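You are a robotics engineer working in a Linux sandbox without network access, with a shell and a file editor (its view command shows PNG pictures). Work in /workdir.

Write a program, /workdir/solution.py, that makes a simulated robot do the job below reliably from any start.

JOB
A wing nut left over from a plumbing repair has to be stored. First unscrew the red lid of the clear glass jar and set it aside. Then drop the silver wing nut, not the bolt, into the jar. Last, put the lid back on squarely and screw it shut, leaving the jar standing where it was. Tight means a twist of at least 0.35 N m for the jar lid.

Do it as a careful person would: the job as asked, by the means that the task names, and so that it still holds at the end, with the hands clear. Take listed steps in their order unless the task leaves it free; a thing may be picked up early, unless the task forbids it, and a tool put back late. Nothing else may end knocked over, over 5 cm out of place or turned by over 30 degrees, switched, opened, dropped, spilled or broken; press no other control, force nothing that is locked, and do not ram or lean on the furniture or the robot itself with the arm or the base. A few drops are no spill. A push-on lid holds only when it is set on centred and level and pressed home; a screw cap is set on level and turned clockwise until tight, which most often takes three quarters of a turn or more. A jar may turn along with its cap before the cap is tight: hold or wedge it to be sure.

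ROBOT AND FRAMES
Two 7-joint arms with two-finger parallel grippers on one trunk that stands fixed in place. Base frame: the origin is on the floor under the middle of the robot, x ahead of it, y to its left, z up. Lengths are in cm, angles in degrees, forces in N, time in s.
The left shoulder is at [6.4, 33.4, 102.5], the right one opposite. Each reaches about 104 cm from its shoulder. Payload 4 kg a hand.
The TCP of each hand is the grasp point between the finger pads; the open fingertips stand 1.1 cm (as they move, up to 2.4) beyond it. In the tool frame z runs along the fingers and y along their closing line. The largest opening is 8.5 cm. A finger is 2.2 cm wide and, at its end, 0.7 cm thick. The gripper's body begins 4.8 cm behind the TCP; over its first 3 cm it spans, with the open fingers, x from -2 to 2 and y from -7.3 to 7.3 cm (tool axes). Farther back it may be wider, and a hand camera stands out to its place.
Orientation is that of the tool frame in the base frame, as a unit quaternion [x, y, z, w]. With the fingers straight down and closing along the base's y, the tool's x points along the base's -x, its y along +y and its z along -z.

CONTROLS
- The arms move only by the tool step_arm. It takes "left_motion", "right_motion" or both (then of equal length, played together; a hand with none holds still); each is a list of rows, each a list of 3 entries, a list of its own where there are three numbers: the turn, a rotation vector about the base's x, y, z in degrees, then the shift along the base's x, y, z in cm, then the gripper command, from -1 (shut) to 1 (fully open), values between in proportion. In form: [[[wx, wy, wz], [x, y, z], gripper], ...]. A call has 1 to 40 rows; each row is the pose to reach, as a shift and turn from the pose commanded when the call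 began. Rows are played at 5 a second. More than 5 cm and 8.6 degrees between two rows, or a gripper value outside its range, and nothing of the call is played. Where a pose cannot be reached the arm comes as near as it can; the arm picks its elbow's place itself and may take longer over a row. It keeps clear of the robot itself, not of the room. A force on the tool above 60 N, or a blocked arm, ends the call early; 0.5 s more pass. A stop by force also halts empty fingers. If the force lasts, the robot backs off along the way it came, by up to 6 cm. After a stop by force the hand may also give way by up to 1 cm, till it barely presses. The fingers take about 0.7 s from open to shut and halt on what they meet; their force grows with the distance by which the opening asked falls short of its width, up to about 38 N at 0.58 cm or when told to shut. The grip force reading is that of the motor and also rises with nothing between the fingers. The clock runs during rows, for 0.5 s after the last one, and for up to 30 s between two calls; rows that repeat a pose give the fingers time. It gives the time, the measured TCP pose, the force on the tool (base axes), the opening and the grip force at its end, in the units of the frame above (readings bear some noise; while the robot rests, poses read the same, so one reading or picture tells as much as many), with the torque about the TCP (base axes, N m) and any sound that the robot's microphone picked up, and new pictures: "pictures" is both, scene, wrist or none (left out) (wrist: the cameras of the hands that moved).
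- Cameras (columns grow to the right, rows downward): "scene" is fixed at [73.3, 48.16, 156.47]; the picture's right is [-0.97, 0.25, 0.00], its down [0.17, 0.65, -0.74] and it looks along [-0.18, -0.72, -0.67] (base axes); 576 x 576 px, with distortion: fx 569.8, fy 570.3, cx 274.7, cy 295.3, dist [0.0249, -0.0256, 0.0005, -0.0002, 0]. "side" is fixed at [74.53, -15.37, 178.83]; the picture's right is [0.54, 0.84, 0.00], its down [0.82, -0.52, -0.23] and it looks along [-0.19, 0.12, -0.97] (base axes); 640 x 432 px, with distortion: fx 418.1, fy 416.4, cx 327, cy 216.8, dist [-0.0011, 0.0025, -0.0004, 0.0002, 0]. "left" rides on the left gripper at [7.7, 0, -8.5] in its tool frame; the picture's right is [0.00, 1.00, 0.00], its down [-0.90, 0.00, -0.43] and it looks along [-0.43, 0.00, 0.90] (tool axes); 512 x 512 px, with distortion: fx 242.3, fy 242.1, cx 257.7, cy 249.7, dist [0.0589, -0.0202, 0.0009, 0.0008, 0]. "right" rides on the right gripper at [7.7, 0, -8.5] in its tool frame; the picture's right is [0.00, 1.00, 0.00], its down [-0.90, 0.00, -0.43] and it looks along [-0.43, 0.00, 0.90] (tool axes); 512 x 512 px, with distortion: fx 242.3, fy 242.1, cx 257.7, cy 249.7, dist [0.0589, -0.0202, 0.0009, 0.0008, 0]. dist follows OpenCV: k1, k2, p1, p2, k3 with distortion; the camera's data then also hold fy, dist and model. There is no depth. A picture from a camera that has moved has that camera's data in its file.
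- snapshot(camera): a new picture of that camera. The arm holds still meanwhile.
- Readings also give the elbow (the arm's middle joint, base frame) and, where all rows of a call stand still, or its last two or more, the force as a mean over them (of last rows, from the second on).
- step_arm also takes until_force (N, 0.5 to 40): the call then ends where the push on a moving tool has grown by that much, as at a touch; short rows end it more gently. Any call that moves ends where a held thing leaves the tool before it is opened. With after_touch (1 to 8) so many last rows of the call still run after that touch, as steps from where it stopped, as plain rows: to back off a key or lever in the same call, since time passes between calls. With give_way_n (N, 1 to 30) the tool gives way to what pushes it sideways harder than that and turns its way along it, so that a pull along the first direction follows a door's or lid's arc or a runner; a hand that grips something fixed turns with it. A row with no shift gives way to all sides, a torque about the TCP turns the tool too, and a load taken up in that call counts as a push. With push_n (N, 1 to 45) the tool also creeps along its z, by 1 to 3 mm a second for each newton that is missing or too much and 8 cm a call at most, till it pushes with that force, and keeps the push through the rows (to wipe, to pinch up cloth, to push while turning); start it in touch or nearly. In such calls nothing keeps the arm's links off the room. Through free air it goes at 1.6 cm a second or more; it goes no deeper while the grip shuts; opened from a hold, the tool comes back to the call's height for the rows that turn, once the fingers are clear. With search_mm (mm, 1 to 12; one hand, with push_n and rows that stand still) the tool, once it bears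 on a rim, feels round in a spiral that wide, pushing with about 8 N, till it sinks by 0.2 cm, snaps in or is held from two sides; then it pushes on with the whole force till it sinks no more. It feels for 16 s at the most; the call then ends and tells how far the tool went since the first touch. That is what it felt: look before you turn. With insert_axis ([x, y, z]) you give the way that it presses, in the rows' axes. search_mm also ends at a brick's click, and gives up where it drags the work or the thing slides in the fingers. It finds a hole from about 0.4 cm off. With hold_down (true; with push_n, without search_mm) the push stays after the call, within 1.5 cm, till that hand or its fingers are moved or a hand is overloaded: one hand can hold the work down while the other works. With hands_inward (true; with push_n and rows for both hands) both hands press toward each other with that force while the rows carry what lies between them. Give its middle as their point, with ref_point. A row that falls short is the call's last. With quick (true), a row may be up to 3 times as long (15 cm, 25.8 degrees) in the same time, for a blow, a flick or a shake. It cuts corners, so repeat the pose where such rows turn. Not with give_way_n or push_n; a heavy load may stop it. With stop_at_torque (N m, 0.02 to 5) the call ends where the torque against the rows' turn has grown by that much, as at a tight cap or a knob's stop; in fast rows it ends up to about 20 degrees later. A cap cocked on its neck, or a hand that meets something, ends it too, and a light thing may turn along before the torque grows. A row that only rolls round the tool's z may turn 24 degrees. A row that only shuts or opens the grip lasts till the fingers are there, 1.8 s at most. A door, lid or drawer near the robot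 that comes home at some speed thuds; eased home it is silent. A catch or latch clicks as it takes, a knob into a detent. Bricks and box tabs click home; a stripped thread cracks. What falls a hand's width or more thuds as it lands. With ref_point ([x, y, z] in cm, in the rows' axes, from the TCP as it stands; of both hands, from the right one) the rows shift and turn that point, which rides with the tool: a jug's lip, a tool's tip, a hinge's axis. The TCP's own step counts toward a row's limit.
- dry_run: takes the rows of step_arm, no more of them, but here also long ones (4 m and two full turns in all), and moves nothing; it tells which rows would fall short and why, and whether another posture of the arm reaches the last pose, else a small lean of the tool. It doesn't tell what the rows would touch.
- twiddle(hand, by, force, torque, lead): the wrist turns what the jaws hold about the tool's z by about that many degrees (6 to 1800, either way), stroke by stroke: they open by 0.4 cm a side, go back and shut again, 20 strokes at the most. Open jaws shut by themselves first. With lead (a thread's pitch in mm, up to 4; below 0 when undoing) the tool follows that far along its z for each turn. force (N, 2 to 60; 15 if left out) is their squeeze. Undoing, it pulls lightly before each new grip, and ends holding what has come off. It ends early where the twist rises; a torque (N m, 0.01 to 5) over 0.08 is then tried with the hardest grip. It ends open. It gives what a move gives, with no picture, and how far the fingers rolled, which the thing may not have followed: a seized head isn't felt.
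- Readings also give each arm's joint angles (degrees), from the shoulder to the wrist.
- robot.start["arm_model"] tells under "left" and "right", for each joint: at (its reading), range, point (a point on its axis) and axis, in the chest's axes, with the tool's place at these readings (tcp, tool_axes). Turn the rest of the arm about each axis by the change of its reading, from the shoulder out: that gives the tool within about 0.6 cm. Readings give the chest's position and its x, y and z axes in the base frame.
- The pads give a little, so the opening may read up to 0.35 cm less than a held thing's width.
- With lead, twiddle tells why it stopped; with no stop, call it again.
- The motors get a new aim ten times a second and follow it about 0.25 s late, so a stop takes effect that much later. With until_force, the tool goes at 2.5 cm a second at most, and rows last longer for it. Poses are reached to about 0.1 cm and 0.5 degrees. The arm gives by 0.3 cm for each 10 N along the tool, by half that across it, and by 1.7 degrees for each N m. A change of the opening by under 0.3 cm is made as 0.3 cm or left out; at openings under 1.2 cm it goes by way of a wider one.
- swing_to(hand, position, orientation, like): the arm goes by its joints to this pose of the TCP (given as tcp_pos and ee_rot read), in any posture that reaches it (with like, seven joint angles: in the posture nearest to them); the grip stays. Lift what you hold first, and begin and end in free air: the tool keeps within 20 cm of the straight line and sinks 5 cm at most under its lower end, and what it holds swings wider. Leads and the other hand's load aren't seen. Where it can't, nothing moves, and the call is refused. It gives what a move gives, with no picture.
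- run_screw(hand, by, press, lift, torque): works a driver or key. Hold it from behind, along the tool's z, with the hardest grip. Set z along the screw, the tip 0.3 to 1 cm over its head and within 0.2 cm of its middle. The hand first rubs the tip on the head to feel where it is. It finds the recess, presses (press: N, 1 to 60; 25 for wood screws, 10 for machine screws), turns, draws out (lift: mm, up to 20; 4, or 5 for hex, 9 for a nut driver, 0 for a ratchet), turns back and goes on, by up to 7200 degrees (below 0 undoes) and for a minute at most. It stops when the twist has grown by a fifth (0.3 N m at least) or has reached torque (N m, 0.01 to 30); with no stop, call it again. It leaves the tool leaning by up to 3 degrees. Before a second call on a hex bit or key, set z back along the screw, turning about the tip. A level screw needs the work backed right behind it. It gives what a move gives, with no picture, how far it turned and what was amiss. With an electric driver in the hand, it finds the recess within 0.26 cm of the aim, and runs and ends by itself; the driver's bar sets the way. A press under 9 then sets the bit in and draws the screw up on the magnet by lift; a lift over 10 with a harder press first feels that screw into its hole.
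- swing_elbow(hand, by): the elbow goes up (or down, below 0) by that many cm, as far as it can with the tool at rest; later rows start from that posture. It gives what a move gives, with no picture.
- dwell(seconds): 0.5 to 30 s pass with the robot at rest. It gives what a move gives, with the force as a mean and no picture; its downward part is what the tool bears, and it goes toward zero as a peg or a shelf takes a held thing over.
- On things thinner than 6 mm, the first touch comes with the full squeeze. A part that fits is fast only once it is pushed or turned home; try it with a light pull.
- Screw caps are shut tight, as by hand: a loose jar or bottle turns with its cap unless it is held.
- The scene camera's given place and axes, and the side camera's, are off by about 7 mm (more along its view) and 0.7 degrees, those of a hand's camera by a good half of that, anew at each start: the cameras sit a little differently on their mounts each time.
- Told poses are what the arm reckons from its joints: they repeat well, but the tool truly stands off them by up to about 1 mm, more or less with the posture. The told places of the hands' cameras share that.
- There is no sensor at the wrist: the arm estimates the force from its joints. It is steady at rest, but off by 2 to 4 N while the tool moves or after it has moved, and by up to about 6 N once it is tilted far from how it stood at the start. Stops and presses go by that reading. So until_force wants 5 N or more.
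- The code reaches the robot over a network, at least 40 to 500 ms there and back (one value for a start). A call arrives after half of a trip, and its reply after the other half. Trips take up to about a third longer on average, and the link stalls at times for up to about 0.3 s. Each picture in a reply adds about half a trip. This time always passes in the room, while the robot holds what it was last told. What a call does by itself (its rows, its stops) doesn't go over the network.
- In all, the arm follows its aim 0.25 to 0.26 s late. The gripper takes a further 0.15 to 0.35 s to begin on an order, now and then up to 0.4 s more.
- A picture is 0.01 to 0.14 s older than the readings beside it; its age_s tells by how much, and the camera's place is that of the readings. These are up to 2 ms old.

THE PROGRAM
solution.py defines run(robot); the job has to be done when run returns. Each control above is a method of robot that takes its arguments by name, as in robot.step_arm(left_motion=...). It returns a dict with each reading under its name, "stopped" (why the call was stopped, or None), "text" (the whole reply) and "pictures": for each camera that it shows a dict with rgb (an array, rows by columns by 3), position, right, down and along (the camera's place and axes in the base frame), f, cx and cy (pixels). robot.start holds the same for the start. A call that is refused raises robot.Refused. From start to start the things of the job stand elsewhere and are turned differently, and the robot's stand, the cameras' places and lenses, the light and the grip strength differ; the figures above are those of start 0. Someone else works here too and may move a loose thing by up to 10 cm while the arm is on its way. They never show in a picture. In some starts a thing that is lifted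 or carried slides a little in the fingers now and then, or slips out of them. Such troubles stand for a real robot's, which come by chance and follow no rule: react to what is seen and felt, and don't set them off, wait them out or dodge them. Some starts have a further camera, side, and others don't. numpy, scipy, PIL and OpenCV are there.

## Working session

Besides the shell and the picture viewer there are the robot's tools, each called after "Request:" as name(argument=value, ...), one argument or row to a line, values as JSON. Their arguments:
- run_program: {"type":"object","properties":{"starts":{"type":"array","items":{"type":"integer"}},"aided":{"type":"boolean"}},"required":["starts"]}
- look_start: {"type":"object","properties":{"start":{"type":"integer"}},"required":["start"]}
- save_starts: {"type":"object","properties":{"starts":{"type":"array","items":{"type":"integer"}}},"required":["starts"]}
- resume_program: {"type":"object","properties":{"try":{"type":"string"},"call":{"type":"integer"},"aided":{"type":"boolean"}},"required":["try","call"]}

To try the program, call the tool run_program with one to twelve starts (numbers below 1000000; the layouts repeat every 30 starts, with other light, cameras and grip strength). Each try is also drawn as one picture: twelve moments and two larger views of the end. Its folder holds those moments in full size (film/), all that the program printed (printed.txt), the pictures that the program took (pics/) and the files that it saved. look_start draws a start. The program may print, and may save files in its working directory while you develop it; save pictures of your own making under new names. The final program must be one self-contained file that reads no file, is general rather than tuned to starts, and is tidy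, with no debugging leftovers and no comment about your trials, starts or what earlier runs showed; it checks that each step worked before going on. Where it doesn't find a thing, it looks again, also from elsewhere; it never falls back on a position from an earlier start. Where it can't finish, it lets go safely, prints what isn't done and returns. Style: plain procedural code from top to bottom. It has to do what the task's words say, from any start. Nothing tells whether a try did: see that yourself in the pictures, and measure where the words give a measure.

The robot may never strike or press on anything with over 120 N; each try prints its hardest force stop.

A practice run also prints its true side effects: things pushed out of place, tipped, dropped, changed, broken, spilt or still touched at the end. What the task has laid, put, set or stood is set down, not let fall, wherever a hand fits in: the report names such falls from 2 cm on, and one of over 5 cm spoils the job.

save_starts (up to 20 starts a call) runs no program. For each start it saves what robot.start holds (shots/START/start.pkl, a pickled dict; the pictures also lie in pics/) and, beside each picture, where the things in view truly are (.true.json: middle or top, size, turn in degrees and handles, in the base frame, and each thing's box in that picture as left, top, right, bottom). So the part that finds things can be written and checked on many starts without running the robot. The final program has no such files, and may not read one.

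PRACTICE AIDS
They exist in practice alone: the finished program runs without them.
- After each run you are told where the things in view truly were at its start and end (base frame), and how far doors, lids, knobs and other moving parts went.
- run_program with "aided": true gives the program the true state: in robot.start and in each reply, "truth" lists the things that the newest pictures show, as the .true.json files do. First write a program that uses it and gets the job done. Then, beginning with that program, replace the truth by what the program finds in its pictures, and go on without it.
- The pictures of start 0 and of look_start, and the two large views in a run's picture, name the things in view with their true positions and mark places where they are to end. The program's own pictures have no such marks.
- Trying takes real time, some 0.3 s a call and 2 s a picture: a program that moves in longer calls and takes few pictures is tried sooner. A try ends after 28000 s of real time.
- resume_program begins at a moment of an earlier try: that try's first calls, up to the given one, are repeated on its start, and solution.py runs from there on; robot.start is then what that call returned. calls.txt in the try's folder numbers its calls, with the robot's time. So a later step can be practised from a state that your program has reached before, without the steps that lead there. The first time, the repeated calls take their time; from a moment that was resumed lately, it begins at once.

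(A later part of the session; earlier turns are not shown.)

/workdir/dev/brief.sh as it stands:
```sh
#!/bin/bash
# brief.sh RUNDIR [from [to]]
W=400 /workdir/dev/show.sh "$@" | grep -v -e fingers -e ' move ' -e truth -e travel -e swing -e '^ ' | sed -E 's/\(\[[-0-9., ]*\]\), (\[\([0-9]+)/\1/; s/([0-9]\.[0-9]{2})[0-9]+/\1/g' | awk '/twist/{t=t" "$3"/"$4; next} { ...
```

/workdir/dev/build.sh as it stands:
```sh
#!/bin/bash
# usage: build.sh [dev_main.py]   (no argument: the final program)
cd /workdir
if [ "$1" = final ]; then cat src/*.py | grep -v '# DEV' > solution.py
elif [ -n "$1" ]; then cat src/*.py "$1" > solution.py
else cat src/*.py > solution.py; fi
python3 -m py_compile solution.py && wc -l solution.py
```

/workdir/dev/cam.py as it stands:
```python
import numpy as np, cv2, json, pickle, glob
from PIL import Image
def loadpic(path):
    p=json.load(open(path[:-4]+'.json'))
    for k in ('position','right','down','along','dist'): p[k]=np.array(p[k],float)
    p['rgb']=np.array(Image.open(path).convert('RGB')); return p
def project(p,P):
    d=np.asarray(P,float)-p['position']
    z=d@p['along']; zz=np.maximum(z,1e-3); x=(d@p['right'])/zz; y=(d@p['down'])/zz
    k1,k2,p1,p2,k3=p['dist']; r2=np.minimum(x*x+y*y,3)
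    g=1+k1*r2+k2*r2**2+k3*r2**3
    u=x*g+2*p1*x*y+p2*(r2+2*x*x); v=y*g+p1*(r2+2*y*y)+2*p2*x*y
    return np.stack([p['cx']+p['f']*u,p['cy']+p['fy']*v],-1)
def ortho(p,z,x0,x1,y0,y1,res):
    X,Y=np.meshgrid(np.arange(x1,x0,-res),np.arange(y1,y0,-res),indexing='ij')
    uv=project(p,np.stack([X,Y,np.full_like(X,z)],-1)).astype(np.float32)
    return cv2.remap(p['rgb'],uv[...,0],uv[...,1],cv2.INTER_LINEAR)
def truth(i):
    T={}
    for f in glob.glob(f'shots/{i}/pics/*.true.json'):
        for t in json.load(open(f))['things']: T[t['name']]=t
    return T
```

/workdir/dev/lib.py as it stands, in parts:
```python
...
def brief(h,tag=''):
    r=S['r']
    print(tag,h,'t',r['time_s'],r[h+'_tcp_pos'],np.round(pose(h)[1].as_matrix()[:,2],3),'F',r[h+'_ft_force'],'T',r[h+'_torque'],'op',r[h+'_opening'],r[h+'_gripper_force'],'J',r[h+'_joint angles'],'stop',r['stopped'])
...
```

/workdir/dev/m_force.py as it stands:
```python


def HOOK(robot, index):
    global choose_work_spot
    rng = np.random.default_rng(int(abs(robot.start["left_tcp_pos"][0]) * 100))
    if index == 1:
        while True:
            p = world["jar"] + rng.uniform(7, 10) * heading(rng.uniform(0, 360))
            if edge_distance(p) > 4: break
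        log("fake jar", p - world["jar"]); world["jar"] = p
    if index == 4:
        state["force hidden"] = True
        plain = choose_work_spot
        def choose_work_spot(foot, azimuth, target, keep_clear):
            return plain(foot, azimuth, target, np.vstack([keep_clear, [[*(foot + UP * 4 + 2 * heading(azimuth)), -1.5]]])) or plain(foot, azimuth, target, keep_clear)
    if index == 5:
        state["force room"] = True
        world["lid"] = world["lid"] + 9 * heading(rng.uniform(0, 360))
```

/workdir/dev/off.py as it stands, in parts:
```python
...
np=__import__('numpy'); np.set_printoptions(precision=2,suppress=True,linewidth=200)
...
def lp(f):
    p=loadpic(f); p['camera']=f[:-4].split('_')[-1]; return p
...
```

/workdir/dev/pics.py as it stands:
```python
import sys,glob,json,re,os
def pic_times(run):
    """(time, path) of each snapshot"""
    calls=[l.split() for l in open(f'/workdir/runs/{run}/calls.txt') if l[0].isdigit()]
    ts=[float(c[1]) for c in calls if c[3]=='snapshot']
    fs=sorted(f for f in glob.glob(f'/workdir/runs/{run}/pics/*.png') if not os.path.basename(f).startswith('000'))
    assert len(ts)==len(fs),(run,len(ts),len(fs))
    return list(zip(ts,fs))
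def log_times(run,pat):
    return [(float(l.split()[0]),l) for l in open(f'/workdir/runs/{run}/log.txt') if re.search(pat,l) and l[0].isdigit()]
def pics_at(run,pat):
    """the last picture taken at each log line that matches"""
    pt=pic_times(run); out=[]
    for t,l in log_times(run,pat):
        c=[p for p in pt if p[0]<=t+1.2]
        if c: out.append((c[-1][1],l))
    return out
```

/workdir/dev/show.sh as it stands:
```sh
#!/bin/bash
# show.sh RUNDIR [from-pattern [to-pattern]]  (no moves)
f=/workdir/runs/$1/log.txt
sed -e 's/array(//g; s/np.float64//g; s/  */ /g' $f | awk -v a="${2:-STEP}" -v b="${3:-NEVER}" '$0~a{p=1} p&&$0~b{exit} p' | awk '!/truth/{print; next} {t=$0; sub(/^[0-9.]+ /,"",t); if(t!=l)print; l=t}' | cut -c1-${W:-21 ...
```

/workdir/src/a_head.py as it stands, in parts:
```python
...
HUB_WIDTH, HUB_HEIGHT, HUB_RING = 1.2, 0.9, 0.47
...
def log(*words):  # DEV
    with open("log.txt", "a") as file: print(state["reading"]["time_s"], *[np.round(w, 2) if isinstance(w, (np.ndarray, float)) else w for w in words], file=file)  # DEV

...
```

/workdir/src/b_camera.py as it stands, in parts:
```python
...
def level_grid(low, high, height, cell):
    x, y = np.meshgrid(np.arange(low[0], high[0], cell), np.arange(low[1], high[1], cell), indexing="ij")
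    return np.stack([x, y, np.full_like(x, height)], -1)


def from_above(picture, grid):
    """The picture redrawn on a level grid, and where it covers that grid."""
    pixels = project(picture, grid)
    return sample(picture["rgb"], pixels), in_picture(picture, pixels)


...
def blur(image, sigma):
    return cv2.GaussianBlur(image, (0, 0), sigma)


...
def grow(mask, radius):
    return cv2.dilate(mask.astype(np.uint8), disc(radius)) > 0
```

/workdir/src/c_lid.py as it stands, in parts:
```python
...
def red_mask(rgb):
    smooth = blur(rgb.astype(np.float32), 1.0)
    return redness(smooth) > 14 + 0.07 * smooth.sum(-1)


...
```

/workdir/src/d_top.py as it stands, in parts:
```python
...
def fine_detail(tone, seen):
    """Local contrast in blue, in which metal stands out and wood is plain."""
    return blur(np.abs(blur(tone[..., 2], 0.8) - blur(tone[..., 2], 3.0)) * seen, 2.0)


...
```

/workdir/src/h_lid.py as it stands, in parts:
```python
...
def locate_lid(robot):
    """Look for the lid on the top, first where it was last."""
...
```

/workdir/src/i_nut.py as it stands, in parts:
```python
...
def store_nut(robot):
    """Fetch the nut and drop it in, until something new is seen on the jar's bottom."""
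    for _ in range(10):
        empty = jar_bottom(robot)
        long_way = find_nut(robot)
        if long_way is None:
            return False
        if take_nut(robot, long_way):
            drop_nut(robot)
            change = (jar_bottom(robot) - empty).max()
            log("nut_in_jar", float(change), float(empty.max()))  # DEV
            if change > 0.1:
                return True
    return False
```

View /tmp/m.png

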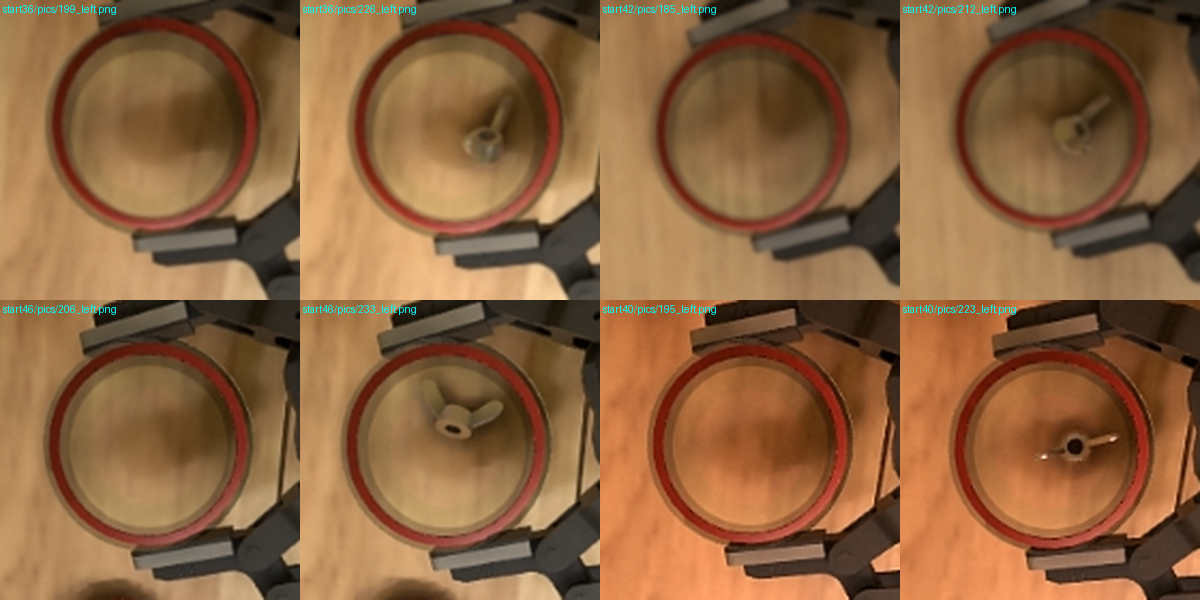

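```bash
cd /workdir; cat > dev/t10.py <<'E'
exec(open('dev/off.py').read())
from pics import *
def view(p,c):
    offsets = level_grid((-5, -5), (5, 5), HUB_HEIGHT, 0.15)
    image, seen = from_above(p, c + offsets)
    inside = seen & (np.linalg.norm(offsets[..., :2], axis=-1) < 3.0) & ~grow(red_mask(image), 4)
    return np.log(image.astype(np.float32) + 8), inside
def old(a,b): return (fine_detail(*b)-fine_detail(*a)).max()
def new(a,b,s1=1.0,s2=5.0,s3=2.5):
    f=lambda t: blur(t,s1)-blur(t,s2)
    d=np.abs(f(b[0])-f(a[0])).mean(-1)*(a[1]&b[1])
    return blur(d,s3).max()
def new2(a,b):
    m=(a[1]&b[1]); d=blur(b[0]-a[0],1.0); d=np.abs(d-np.median(d[m],0)).mean(-1)*m
    return blur(d,2.5).max()
P=[];N=[]
for r in sorted(os.listdir('runs')):
    if not os.path.exists(f'runs/{r}/log.txt') or r[:3] in('017','019') or r<'014': continue
    L=log_times(r,'nut_in_jar')
    if not L: continue
    try: pt=pic_times(r)
    except AssertionError: continue
    t=L[-1][0]; after=[f for tt,f in pt if tt<=t+1.2][-1]; pa=lp(after)
    same=[f for tt,f in pt if tt<t-5 and 'left' in f and np.linalg.norm(np.array(json.load(open(f[:-3]+'json')).get('position',[0,0,0]) if 0 else lp(f)['position'])-pa['position'])<.5]
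    c=np.array([*pa['position'][:2],80.]); V=[view(lp(f),c) for f in same+[after]]
    m=lambda a,b:[old(a,b),new(a,b),new2(a,b)]
    P.append(m(V[-2],V[-1])); N+=[m(V[k],V[k+1]) for k in range(len(V)-2)]
print(len(P),len(N)); print(np.percentile(P,[0,10,50,100],axis=0)); print(np.array(N))
E
python3 dev/t10.py
```

```text
28 8
[[0.02 0.02 0.03]
 [0.19 0.17 0.24]
 [0.36 0.25 0.36]
 [0.46 0.43 0.59]]
[[0.01 0.02 0.03]
 [0.02 0.02 0.02]
 [0.02 0.03 0.04]
 [0.02 0.03 0.05]
 [0.02 0.02 0.02]
 [0.01 0.02 0.03]
 [0.01 0.02 0.02]
 [0.01 0.02 0.03]]
```

```bash
cd /workdir; sed -i 's/if change > 0.1:/if change > 0.07:/' src/i_nut.py; bash dev/build.sh dev/m_force.py; cat > dev/sum.sh <<'E'
#!/bin/bash
# one short block per run
cd /workdir
for d in runs/$1_*; do r=${d#runs/}; echo "== $r $(tail -1 $d/printed.txt | cut -c1-40)"
W=300 dev/brief.sh $r | awk '
/STEP/||/stroke [012] left over 0/||/take_jar side/||/calibrate/&&!/None/||/survey/||/lid spot/||/bring_jar/||/held_lid \(/||/locate_lid.*\] \[.*\] \[/&&!/None/{next}
/see_jar|close_on_jar|see_lid/{if($0~/None/)o=o" | "$1" "$2" "$3" None"; next}
/find_nut/{o=o ($0~/\] None/?" f-":" f+"); next}
/reach_for/{o=o" R"; next}
/hover/{if($3=="False")o=o" MOVED"; next}
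/pinched/{o=o" p"$3; next}
/over the jar/{if($5<0.5)o=o" LOST"; next}
/nut_in_jar/{o=o" in"$3; next}
/feel_lid/{o=o" feel"$4; next}
/work spot/{o=o" W"$NF; next}
/stroke/{o=o" s"$3":"int($6); next}
/twist/{n=split($0,a," "); o=o" tw"a[n]; next}
/lid contact/{gsub(/lid contact/,"C"); $1=""; o=o $0; next}
/lid search/{sub(/stopped.*/,""); gsub(/lid search/,"S"); $1=""; o=o $0; next}
{o=o" | "substr($0,1,60)}
END{print o}'
grep -h "stopped\|fell short\|short" $d/log.txt | grep " move " | grep -v -e "push on" -e "touch" -e "torque" | cut -c1-330 | sed -E 's/ +/ /g; s/F \[.*J/J/' | head -${N:-3}
done
E
chmod +x dev/sum.sh; dev/sum.sh 018
```

```text
1474 solution.py
== 018_start15 Done: the nut is in the jar, and the jar
 W1.47 feel90.11 f+ R p1.29 in0.39 R C 60 [-0.05 0.04 0.03] feel90.42 s2:14 tw0.57/-0.41 s3:87 tw0.69/-0.55 feel90.11
64.2 move right [63.17 0.56 84.66] miss [ 0.02 -0.02 0.55] J [ 41 61 -1 117 -27 -77 2] stopped in row 5 (right hand): the force on the tool changed by as much as was asked; the commanded pose now lies on the row's line, as far along as the tool got ["stopped in row 5 (right hand):
86.1 move left [63.69 0.72 90.96] miss [-0.06 0.01 1.55] J [ 31 56 6 39 -4 85 -43] stopped in row 13 (left hand): the force on the tool changed by as much as was asked; the commanded pose now lies on the row's line, as far along as the tool got ["stopped in row 13 (left hand):
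153.9 move left [70.63 10.71 81.21] miss [-0.04 -0.04 0.68] J [ 21 64 7 40 -7 76 -36] stopped in row 11 (left hand): the force on the tool changed by as much as was asked; the commanded pose now lies on the row's line, as far along as the tool got ["stopped in row 11 (left hand):
== 018_start19 Done: the nut is in the jar, and the jar
 W6.26 feel90.17 f+ R p1.28 in0.42 R C 60 [-0.03 -0.02 0.87] S [-0.36 -0.01 0.04] None feel90.49 s0:19 tw0.04/0.06 s2:4 tw0.56/-0.42 s3:88 tw0.97/-0.92 feel90.17
71.9 move right [65.17 -0.5 84.68] miss [ 0.03 -0.07 0.49] J [ 38 61 -2 116 -24 -76 3] stopped in row 5 (right hand): the force on the tool changed by as much as was asked; the commanded pose now lies on the row's line, as far along as the tool got ["stopped in row 5 (right hand)
94.3 move left [65.41 -0.11 90.98] miss [ 0.08 -0.03 1.59] J [ 30 56 4 38 -4 83 -43] stopped in row 13 (left hand): the force on the tool changed by as much as was asked; the commanded pose now lies on the row's line, as far along as the tool got ["stopped in row 13 (left hand): t
163.9 move left [74.21 17.55 81.27] miss [ 0.08 -0. 0.65] J [ 13 68 1 31 -1 81 -12] stopped in row 11 (left hand): the force on the tool changed by as much as was asked; the commanded pose now lies on the row's line, as far along as the tool got ["stopped in row 11 (left hand)
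== 018_start4 Done: the nut is in the jar, and the jar
 W5.02 feel90.16 f+ R MOVED f+ f+ R p1.4 in0.18 R C 60 [0.04 0.01 0.78] S [-0.11 0.01 -0.13] feel90.48 s2:9 tw0.61/-0.66 s3:88 tw1.09/-1.11 feel90.19
83.5 move right [64.97 3.88 84.82] miss [ 0.06 -0.16 0.59] J [ 63 64 27 111 -30 -59 -18] stopped in row 5 (right hand): the force on the tool changed by as much as was asked; the commanded pose now lies on the row's line, as far along as the tool got ["stopped in row 5 (right hand)
102.8 move left [64.85 3.68 91.12] miss [ 0.05 -0.02 1.44] J [ 28 55 4 40 -4 85 -40] stopped in row 13 (left hand): the force on the tool changed by as much as was asked; the commanded pose now lies on the row's line, as far along as the tool got ["stopped in row 13 (left hand): 
163.0 move left [64.48 15.54 81.26] miss [0.04 0. 0.69] J [ 23 53 13 66 -11 62 -70] stopped in row 12 (left hand): the force on the tool changed by as much as was asked; the commanded pose now lies on the row's line, as far along as the tool got ["stopped in row 12 (left hand): th
== 018_start8 Done: the nut is in the jar, and the jar
 W11.58 feel90.15 f+ R p1.41 in0.4 R C 60 [ 0.04 -0.04 0.77] S [-0.11 -0.02 -0.15] feel90.44 s2:14 tw0.71/-0.74 feel90.16
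62.3 move right [68.09 13.28 84.62] miss [-0.02 -0.07 0.47] J [ 48 65 -2 92 -39 -60 16] stopped in row 5 (right hand): the force on the tool changed by as much as was asked; the commanded pose now lies on the row's line, as far along as the tool got ["stopped in row 5 (right hand)
80.7 move left [67.7 13.18 90.92] miss [0.05 0.03 1.63] J [ 21 53 10 45 -9 82 -28] stopped in row 12 (left hand): the force on the tool changed by as much as was asked; the commanded pose now lies on the row's line, as far along as the tool got ["stopped in row 12 (left hand): the
142.2 move left [68.98 2.63 81.25] miss [0.07 0.02 0.77] J [25 68 -2 32 2 80 34] stopped in row 12 (left hand): the force on the tool changed by as much as was asked; the commanded pose now lies on the row's line, as far along as the tool got ["stopped in row 12 (left hand): the for
== 018_start9 Done: the nut is in the jar, and the jar
 W1.79 feel90.14 f+ R p0.0 f- f+ R p1.24 in0.38 R C 60 [-0.02 0.03 -0.03] feel90.44 s2:15 tw0.66/-0.39 feel90.14
70.1 move right [63.26 -0.7 84.8 ] miss [ 0.03 -0.04 0.51] J [ 42 61 1 118 -26 -77 0] stopped in row 5 (right hand): the force on the tool changed by as much as was asked; the commanded pose now lies on the row's line, as far along as the tool got ["stopped in row 5 (right hand):
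96.4 move left [63.34 -0.32 91.1 ] miss [ 0.04 -0.01 1.44] J [ 32 56 8 38 -6 86 -42] stopped in row 13 (left hand): the force on the tool changed by as much as was asked; the commanded pose now lies on the row's line, as far along as the tool got ["stopped in row 13 (left hand): th
169.9 move left [70.68 11.11 81.24] miss [ 0.01 -0.05 0.66] J [ 20 64 4 41 -4 75 -17] stopped in row 12 (left hand): the force on the tool changed by as much as was asked; the commanded pose now lies on the row's line, as far along as the tool got ["stopped in row 12 (left hand): 
```

Request:
run_program(
  starts=[31,41,43,47],
  aided=true,
)

```text
start 31: the program ran to its end; ended at 527 s after 305 calls; force stops 0; side effects: none; picture: runs/021_start31/film.png
truly, at the start (base frame, cm): glass jar middle [86.1, -18.0, 84.9], turned 78.0 degrees; wing nut middle [78.4, 5.5, 81.0], turned -133.0 degrees; parts jar top [86.1, -18.0, 80.4], turned 78.0 degrees; bolt middle [72.4, 9.0, 80.9], turned -90.0 degrees
truly, at the end (base frame, cm): glass jar middle [86.4, -18.0, 84.9], turned 76.0 degrees; wing nut middle [85.3, -18.9, 81.5], turned 170.0 degrees; parts jar top [86.4, -18.0, 80.4], turned 76.0 degrees; jar lid middle [86.4, -18.0, 89.4], turned 158.0 degrees; hand brush middle [78.7, -35.0, 83.9], turned -5.0 degrees; bolt middle [72.4, 9.0, 80.9], turned -90.0 degrees
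truly, parts that move: left low cupboard door turns from 0 (shut) to 108 (open) degrees: 0 at the start, 0 to 0 on the way, 0 at the end; tube light switch rocker turns from -7 (shut) to 7 (open) degrees: 7 at the start, 7 to 7 on the way, 7 at the end
Done: the nut is in the jar, and the jar is shut and in its place.

start 41: the program ran to its end; ended at 686 s after 453 calls; force stops 0; side effects: none; picture: runs/021_start41/film.png
truly, at the start (base frame, cm): glass jar middle [92.2, -20.1, 84.9], turned -97.0 degrees; wing nut middle [72.6, 5.2, 81.0], turned 38.0 degrees; parts jar top [92.2, -20.1, 80.4], turned -97.0 degrees
truly, at the end (base frame, cm): glass jar middle [92.4, -20.1, 84.9], turned -95.0 degrees; wing nut middle [67.0, 8.8, 81.0], turned 29.0 degrees; parts jar top [92.4, -20.1, 80.4], turned -95.0 degrees; hand brush middle [78.7, -30.0, 83.9], turned -5.0 degrees; bolt middle [80.0, 1.8, 80.9], turned -90.0 degrees; jar lid middle [66.5, -2.2, 80.7], turned -111.0 degrees
truly, parts that move: left low cupboard door turns from 0 (shut) to 108 (open) degrees: 0 at the start, 0 to 0 on the way, 0 at the end
Not done: drop the nut into the jar; screw the lid back on; stand the jar where it was

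start 43: the program ran to its end; ended at 547 s after 309 calls; force stops 0; side effects: none; picture: runs/021_start43/film.png
truly, at the start (base frame, cm): glass jar middle [96.2, -13.3, 84.9], turned -47.0 degrees; wing nut middle [67.8, 13.9, 81.0], turned -124.0 degrees; parts jar top [96.2, -13.3, 80.4], turned -47.0 degrees
truly, at the end (base frame, cm): glass jar middle [96.4, -13.6, 84.9], turned -61.0 degrees; wing nut middle [96.9, -12.3, 80.9], turned -52.0 degrees; parts jar top [96.4, -13.6, 80.4], turned -61.0 degrees; jar lid middle [96.4, -13.6, 89.4], turned 53.0 degrees; hand brush middle [78.7, -30.0, 83.9], turned -5.0 degrees; bolt middle [80.0, 0.9, 80.9], turned -90.0 degrees
truly, parts that move: left low cupboard door turns from 0 (shut) to 108 (open) degrees: 0 at the start, 0 to 0 on the way, 0 at the end
Done: the nut is in the jar, and the jar is shut and in its place.

start 47: the program ran to its end; ended at 468 s after 304 calls; force stops 0; side effects: none; picture: runs/021_start47/film.png
truly, at the start (base frame, cm): glass jar middle [63.9, -24.4, 84.9], turned -84.0 degrees; wing nut middle [71.3, -5.4, 81.0], turned 48.0 degrees; parts jar top [63.9, -24.4, 80.4], turned -84.0 degrees; jar lid middle [63.9, -24.4, 89.4], turned -84.0 degrees
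truly, at the end (base frame, cm): glass jar middle [63.8, -24.3, 84.9], turned -96.0 degrees; wing nut middle [63.9, -25.8, 80.9], turned 10.0 degrees; parts jar top [63.8, -24.3, 80.4], turned -96.0 degrees; jar lid middle [63.8, -24.3, 89.4], turned 26.0 degrees; hand brush middle [78.7, -35.0, 83.9], turned -5.0 degrees; bolt middle [80.0, 5.1, 80.9], turned -90.0 degrees
truly, parts that move: right low cupboard door turns from 0 (shut) to 108 (open) degrees: 0 at the start, 0 to 0 on the way, 0 at the end; left low cupboard door turns from 0 (shut) to 108 (open) degrees: 0 at the start, 0 to 0 on the way, 0 at the end
Done: the nut is in the jar, and the jar is shut and in its place.
```

```bash
cd /workdir; sed -i 's/grep -v -e "push on"/grep -v -e "as much as was asked" -e "push on"/; s/cut -c1-330/cut -c1-400/; s/| head -${N:-3}/| cut -c1-190 | head -${N:-3}/' dev/sum.sh; dev/sum.sh 021; W=260 dev/brief.sh 021_start41 "STEP drop" | sed 's/(0\.[0-9]*, -*0\.[0-9]*)//' | cut -c1-215 | tail -n +9 | head -60
```

```text
== 021_start31 Done: the nut is in the jar, and the jar
 | 13.1 fake jar [ 5.62 -8.05 0. ] | 31.8 see_jar right None | 43.5 seek_jar [ 86.07 -17.91 80.05] W4.92 feel90.13 f+ f+ f+ f- f+ f- f- f- f+ R W4.19 f+ R p1.44 in0.25 R W7.74 R C 60 [0.04 0.03 0.69] S [-0.17 -0.26 -0.05] None feel90.45 s2:17 tw0.65/-0.45 s3:87 tw1.15/-1.03 feel90.14
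== 021_start41 Not done: drop the nut into the jar; scr
 | 12.8 fake jar [-3.41 7.38 0. ] | 31.5 see_jar right None | 45.0 seek_jar [ 92.44 -20.12 80.41] W5.08 feel90.13 f+ f+ f- f+ f+ f- f+ f- f- f+ R W4.69 f+ R p0.0 f+ f- f+ R W58.27 f- f- f- f- f- f- f+ R W58.32 f- f- f- f- f- f- f+ R W58.43 f- f- f- f- f- f- f+ R W58.33 f- f- f- f- f- f- f+ R W58.38 f- f- f- f- f- f+ R f- f- f- f- f- f- f+ R W58.39 f- f- f- f- f- f- f- f- f- f- f- f+ R W58.8
== 021_start43 Done: the nut is in the jar, and the jar
 | 13.3 fake jar [-6.79 -2.5 0. ] W8.54 feel90.26 f+ f- f- f- f- f+ f- f- f- f- f+ R W5.01 f+ R MOVED f+ f+ R p1.4 in0.29 R W3.15 R C 60 [-0.1 -0.05 -0.36] feel90.53 s2:13 tw0.57/-0.52 s3:88 tw0.7/-0.67 feel90.21
== 021_start47 Done: the nut is in the jar, and the jar
 | 12.4 fake jar [ 3.7 -9.28 0. ] | 29.8 see_jar right None | 46.0 seek_jar [ 63.19 -24.75 79.91] W6.51 feel90.14 f+ f- f- f+ f- f- f- f+ R W4.97 f+ R p1.27 in0.19 R W3.33 R C 60 [-0.04 -0.06 -0.06] feel90.44 s2:17 tw0.7/-0.98 s3:88 tw0.68/-0.85 feel90.14
44.3 move left [ 69.84 -33.16 112. ] miss [ 0.17 -0.42 -3.57] J [ 53 58 33 32 -45 40 20] stopped in row 2 (left hand): the arm was blocked (hand on the other arm); the commanded pose is now 
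46.0 move left [ 56. 4. 112.] miss [ 11.56 -26.01 -4.94] J [ 63 48 45 56 -38 40 7] stopped in row 6 (right hand): the arm was blocked (hand on the other arm); the commanded pose is now the m
48.4 move left [ 48. 30. 107.06] miss [ 12.96 -35.63 -0.78] J [ 73 36 57 77 -26 47 -1] stopped in row 8 (right hand): the arm was blocked (hand on the other arm); the commanded pose is now t
219.2 find_nut [ 67.09 -23.18 80.03] None (1.04, 0.93) (2.48, (4.68), True) [([73., 5.]), 0.58), ([81., 2.]), 0.21), ([84., 21.]), 0.02)]
222.3 find_nut [ 83.09 -23.18 80.03] None (1.04, 0.93) (2.48, (4.68), True) [([73., 5.]), 0.58), ([81., 2.]), 0.21), ([84., 21.]), 0.02)]
244.2 find_nut [73.04 5.22 81.31] ([72.73, 5.22, 80.93]), (36.0)) (1.15, 0.6) (2.48, (4.68), True) [([73., 5.]), 1.01), ([80., 1.]), 0.16)]
244.2 reach_for [72.74 5.22 80.93] 36.0 0.61 ((26.98), 10) []
251.6 take_jar side 15 0.0
257.5 see_jar right [65.52 16.7 80.03] [(72, 72)])
260.4 see_jar right [65.55 16.72 80.03] [(72, 72)])
265.5 close_on_jar [65.46 16.68 80.02] [65.52 16.69 85.26] [(72, 72)])
268.7 work spot ([67.08, 14.82, 80.03]), 15) 4.69
268.7 bring_jar [67.09 14.82 80.03] 15 0.0 ([66.27, 15.74 , 80.03]), 15.0, 0.8)
275.7 close_on_jar [67.18 15. 80.02] [67.11 14.81 85.23] [(72, 72)])
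284.8 see_jar left [67.44 15.36 80.03] [(72, 72)])
298.6 find_nut [72.74 5.22 80.93] ([72.73, 5.17, 80.93]), (39.0)) (1.06, 0.55) (2.48, (4.68), True) [([73., 5.]), 0.9), ([70., 7.]), 0.21), ([80., 1.]), 0.16)]
298.6 reach_for [72.74 5.17 80.93] 39.0 4.08 ((-3.05), 10) []
303.9 hover True
310.4 pinched 0.0
323.3 find_nut [72.74 5.17 80.93] ([67.23, 8.72, 80.93]), (27.0)) (1.05, 0.16) (2.48, (4.68), True) [([68., 6.]), 0.39), ([80., 1.]), 0.12)]
326.3 find_nut [67.24 8.72 80.93] None  (1.85, (2.05), False) [([68., 6.]), 0.39)]
327.5 find_nut [67.58 6.41 80.93] ([67.18, 8.72, 80.93]), (27.0))  (1.85, (2.05), False) [([68., 8.]), 0.72), ([80., 1.]), 0.11)]
327.5 reach_for [67.19 8.72 80.93] 27.0 58.16 ((27.90), 5) []
332.2 work spot None 58.27
338.3 see_jar left [67.46 15.37 80.03] [(72, 72)])
351.7 find_nut [67.19 8.72 80.93] None  (4.42, (4.27), True) [([68., 8.]), 0.72)]
353.3 find_nut [67.09 11.82 80.03] None  (0.65, (1.06), True) [([68., 8.]), 0.72), ([80., 1.]), 0.09)]
356.8 find_nut [83.09 11.82 80.03] None  (5.63, (3.76), True) [([68., 8.]), 0.72), ([81., 2.]), 0.01)]
359.5 find_nut [67.09 -7.18 80.03] None  (1.06, (1.58), True) [([68., 8.]), 0.72), ([80., 1.]), 0.29)]
361.9 find_nut [83.09 -7.18 80.03] None  (5.13, (3.61), True) [([68., 8.]), 0.72), ([81., -1.]), 0.54)]
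363.7 find_nut [80.7 -0.6 80.93] None  (10.75, (4.53), True) [([68., 8.]), 0.72), ([81., 2.]), 0.22), ([68., 6.]), -0.05)]
367.1 find_nut [67.82 6.02 80.93] ([67.18, 8.77, 80.93]), (27.0)) (1.07, 0.18) (10.75, (4.53), True) [([68., 8.]), 0.59), ([80., 2.]), 0.07)]
367.1 reach_for [67.19 8.77 80.93] 27.0 58.24 ((27.94), 5) []
371.9 work spot None 58.32
378.1 see_jar left [67.42 15.36 80.03] [(72, 72)])
391.3 find_nut [67.19 8.77 80.93] None  (4.50, (4.44), True) [([68., 8.]), 0.59), ([80., 1.]), 0.06)]
392.8 find_nut [67.09 11.82 80.03] None  (0.96, (1.42), True) [([68., 8.]), 0.59)]
396.1 find_nut [83.09 11.82 80.03] None  (6.03, (4.27), True) [([68., 8.]), 0.59), ([81., 2.]), 0.03)]
398.8 find_nut [67.09 -7.18 80.03] None  (1.32, (1.78), True) [([68., 8.]), 0.59), ([80., 1.]), 0.32)]
401.1 find_nut [83.09 -7.18 80.03] None  (5.03, (3.73), True) [([68., 8.]), 0.59), ([81., -1.]), 0.57)]
402.8 find_nut [80.71 -0.59 80.93] None  (11.22, (5.17), True) [([68., 8.]), 0.59), ([81., 2.]), 0.24), ([68., 6.]), -0.05)]
405.9 find_nut [67.67 6.23 80.93] ([67.18, 8.82, 80.93]), (27.0)) (1.02, 0.2) (11.22, (5.17), True) [([68., 8.]), 0.58), ([80., 2.]), 0.09)]
405.9 reach_for [67.19 8.82 80.93] 27.0 58.24 ((17.98), 20) []
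410.6 work spot None 58.43
416.9 see_jar left [67.45 15.37 80.03] [(72, 72)])
430.0 find_nut [67.19 8.82 80.93] None  (4.13, (4.22), True) [([68., 8.]), 0.58), ([80., 1.]), 0.07)]
431.5 find_nut [67.09 11.82 80.03] None  (0.87, (1.34), True) [([68., 8.]), 0.58)]
434.7 find_nut [83.09 11.82 80.03] None  (6.49, (4.68), True) [([68., 8.]), 0.58), ([81., 2.]), 0.01)]
437.4 find_nut [67.09 -7.18 80.03] None  (1.11, (1.58), True) [([68., 8.]), 0.58), ([80., 1.]), 0.34)]
439.8 find_nut [83.09 -7.18 80.03] None  (5.02, (3.64), True) [([81., -1.]), 0.61), ([68., 8.]), 0.58)]
441.4 find_nut [80.72 -0.61 80.93] None  (11.22, (5.30), True) [([68., 8.]), 0.58), ([81., 2.]), 0.22), ([68., 6.]), -0.05)]
444.6 find_nut [67.74 6.1 80.93] ([67.18, 8.77, 80.93]), (27.0))  (11.22, (5.30), True) [([68., 8.]), 0.57), ([80., 1.]), 0.13)]
444.6 reach_for [67.19 8.77 80.93] 27.0 58.27 ((27.94), 5) []
449.3 work spot None 58.33
455.5 see_jar left [67.45 15.37 80.03] [(72, 72)])
468.9 find_nut [67.19 8.77 80.93] None  (4.48, (4.48), True) [([68., 8.]), 0.57), ([80., 1.]), 0.08)]
470.4 find_nut [67.09 11.82 80.03] None  (0.96, (1.34), True) [([68., 8.]), 0.57)]
473.6 find_nut [83.09 11.82 80.03] None  (6.37, (4.71), True) [([68., 8.]), 0.57), ([81., 2.]), 0.01)]
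476.2 find_nut [67.09 -7.18 80.03] None  (1.27, (1.77), True) [([68., 8.]), 0.57), ([80., 1.]), 0.31)]
478.6 find_nut [83.09 -7.18 80.03] None  (5.22, (3.76), True) [([68., 8.]), 0.57), ([81., -0.]), 0.57)]
480.3 find_nut [80.7 -0.48 80.93] None  (11.74, (5.53), True) [([68., 8.]), 0.57), ([81., 2.]), 0.25), ([68., 6.]), -0.07)]
483.7 find_nut [67.71 6.08 80.93] ([67.28, 8.77, 80.93]), (27.0)) (1.1, 0.18) (11.74, (5.53), True) [([68., 8.]), 0.62), ([80., 1.]), 0.09)]
483.7 reach_for [67.29 8.77 80.93] 27.0 58.48 ((17.97), 20) []
```

```bash
cd /workdir; for f in runs/01[4-8]_*/log.txt runs/02*/log.txt; do grep -A2 "travel gap" $f | awk -v f=${f#runs/} '/travel gap/{g=$4; t=$1; h=$6; getline; l=$0; if(g<1.0) print substr(f,1,12),t,g,h,substr(l,1,60)}'; done | grep -v ^017 | sed 's/  */ /g' | sort -k3 -n | head -40; grep -c "travel gap" runs/020_start46/log.txt; grep -l "blocked" runs/*/log.txt
```

```text
021_start47/ 35.3 -3.69 105.91 42.6 move left [ 68.98 -36.43 105.91] miss [0.86 3.27 0.4
020_start42/ 183.6 -0.98 106.06 186.9 move left [ 68.51 8.15 106.06] miss [ 0.01 -0.02 
020_start42/ 188.7 -0.96 106.05 190.9 move left [ 68.51 8.17 106.05] miss [-0.05 0.06 
021_start47/ 46.0 -0.87 107.06 48.4 move left [ 48. 30. 107.06] miss [ 12.96 -35.63
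020_start46/ 39.4 -0.6 113.02 43.6 move left [ 48. 30. 113.02] miss [-0.04 0.09 
020_start46/ 32.5 -0.48 113.09 34.0 move left [ 48.07 29.96 113.09] miss [-0.03 0.02 
016_start12/ 149.5 -0.36 97.74 151.0 move left [70.57 10.33 97.74] miss [-0.04 -0.02 -0.
020_start36/ 36.7 -0.26 113.3 39.9 move left [ 48. 30. 113.3] miss [-0.06 -0.01 0.0
020_start36/ 30.9 -0.22 113.27 32.2 move left [ 48.04 29.97 113.27] miss [-0.05 0. -
021_start47/ 42.6 -0.06 112.0 44.3 move left [ 69.84 -33.16 112. ] miss [ 0.17 -0.42 -
020_start42/ 254.7 0.03 97.75 256.9 move left [70.56 10.35 97.75] miss [ 0.01 0.03 -0.
016_start12/ 139.5 0.51 91.01 141.3 move left [70.59 10.37 91.01] miss [ 0.01 0.03 -0.
020_start42/ 245.4 0.96 91.12 247.2 move left [70.54 10.39 91.12] miss [0.05 0.01 0.06]
31
runs/015_start11/log.txt
runs/021_start47/log.txt
```

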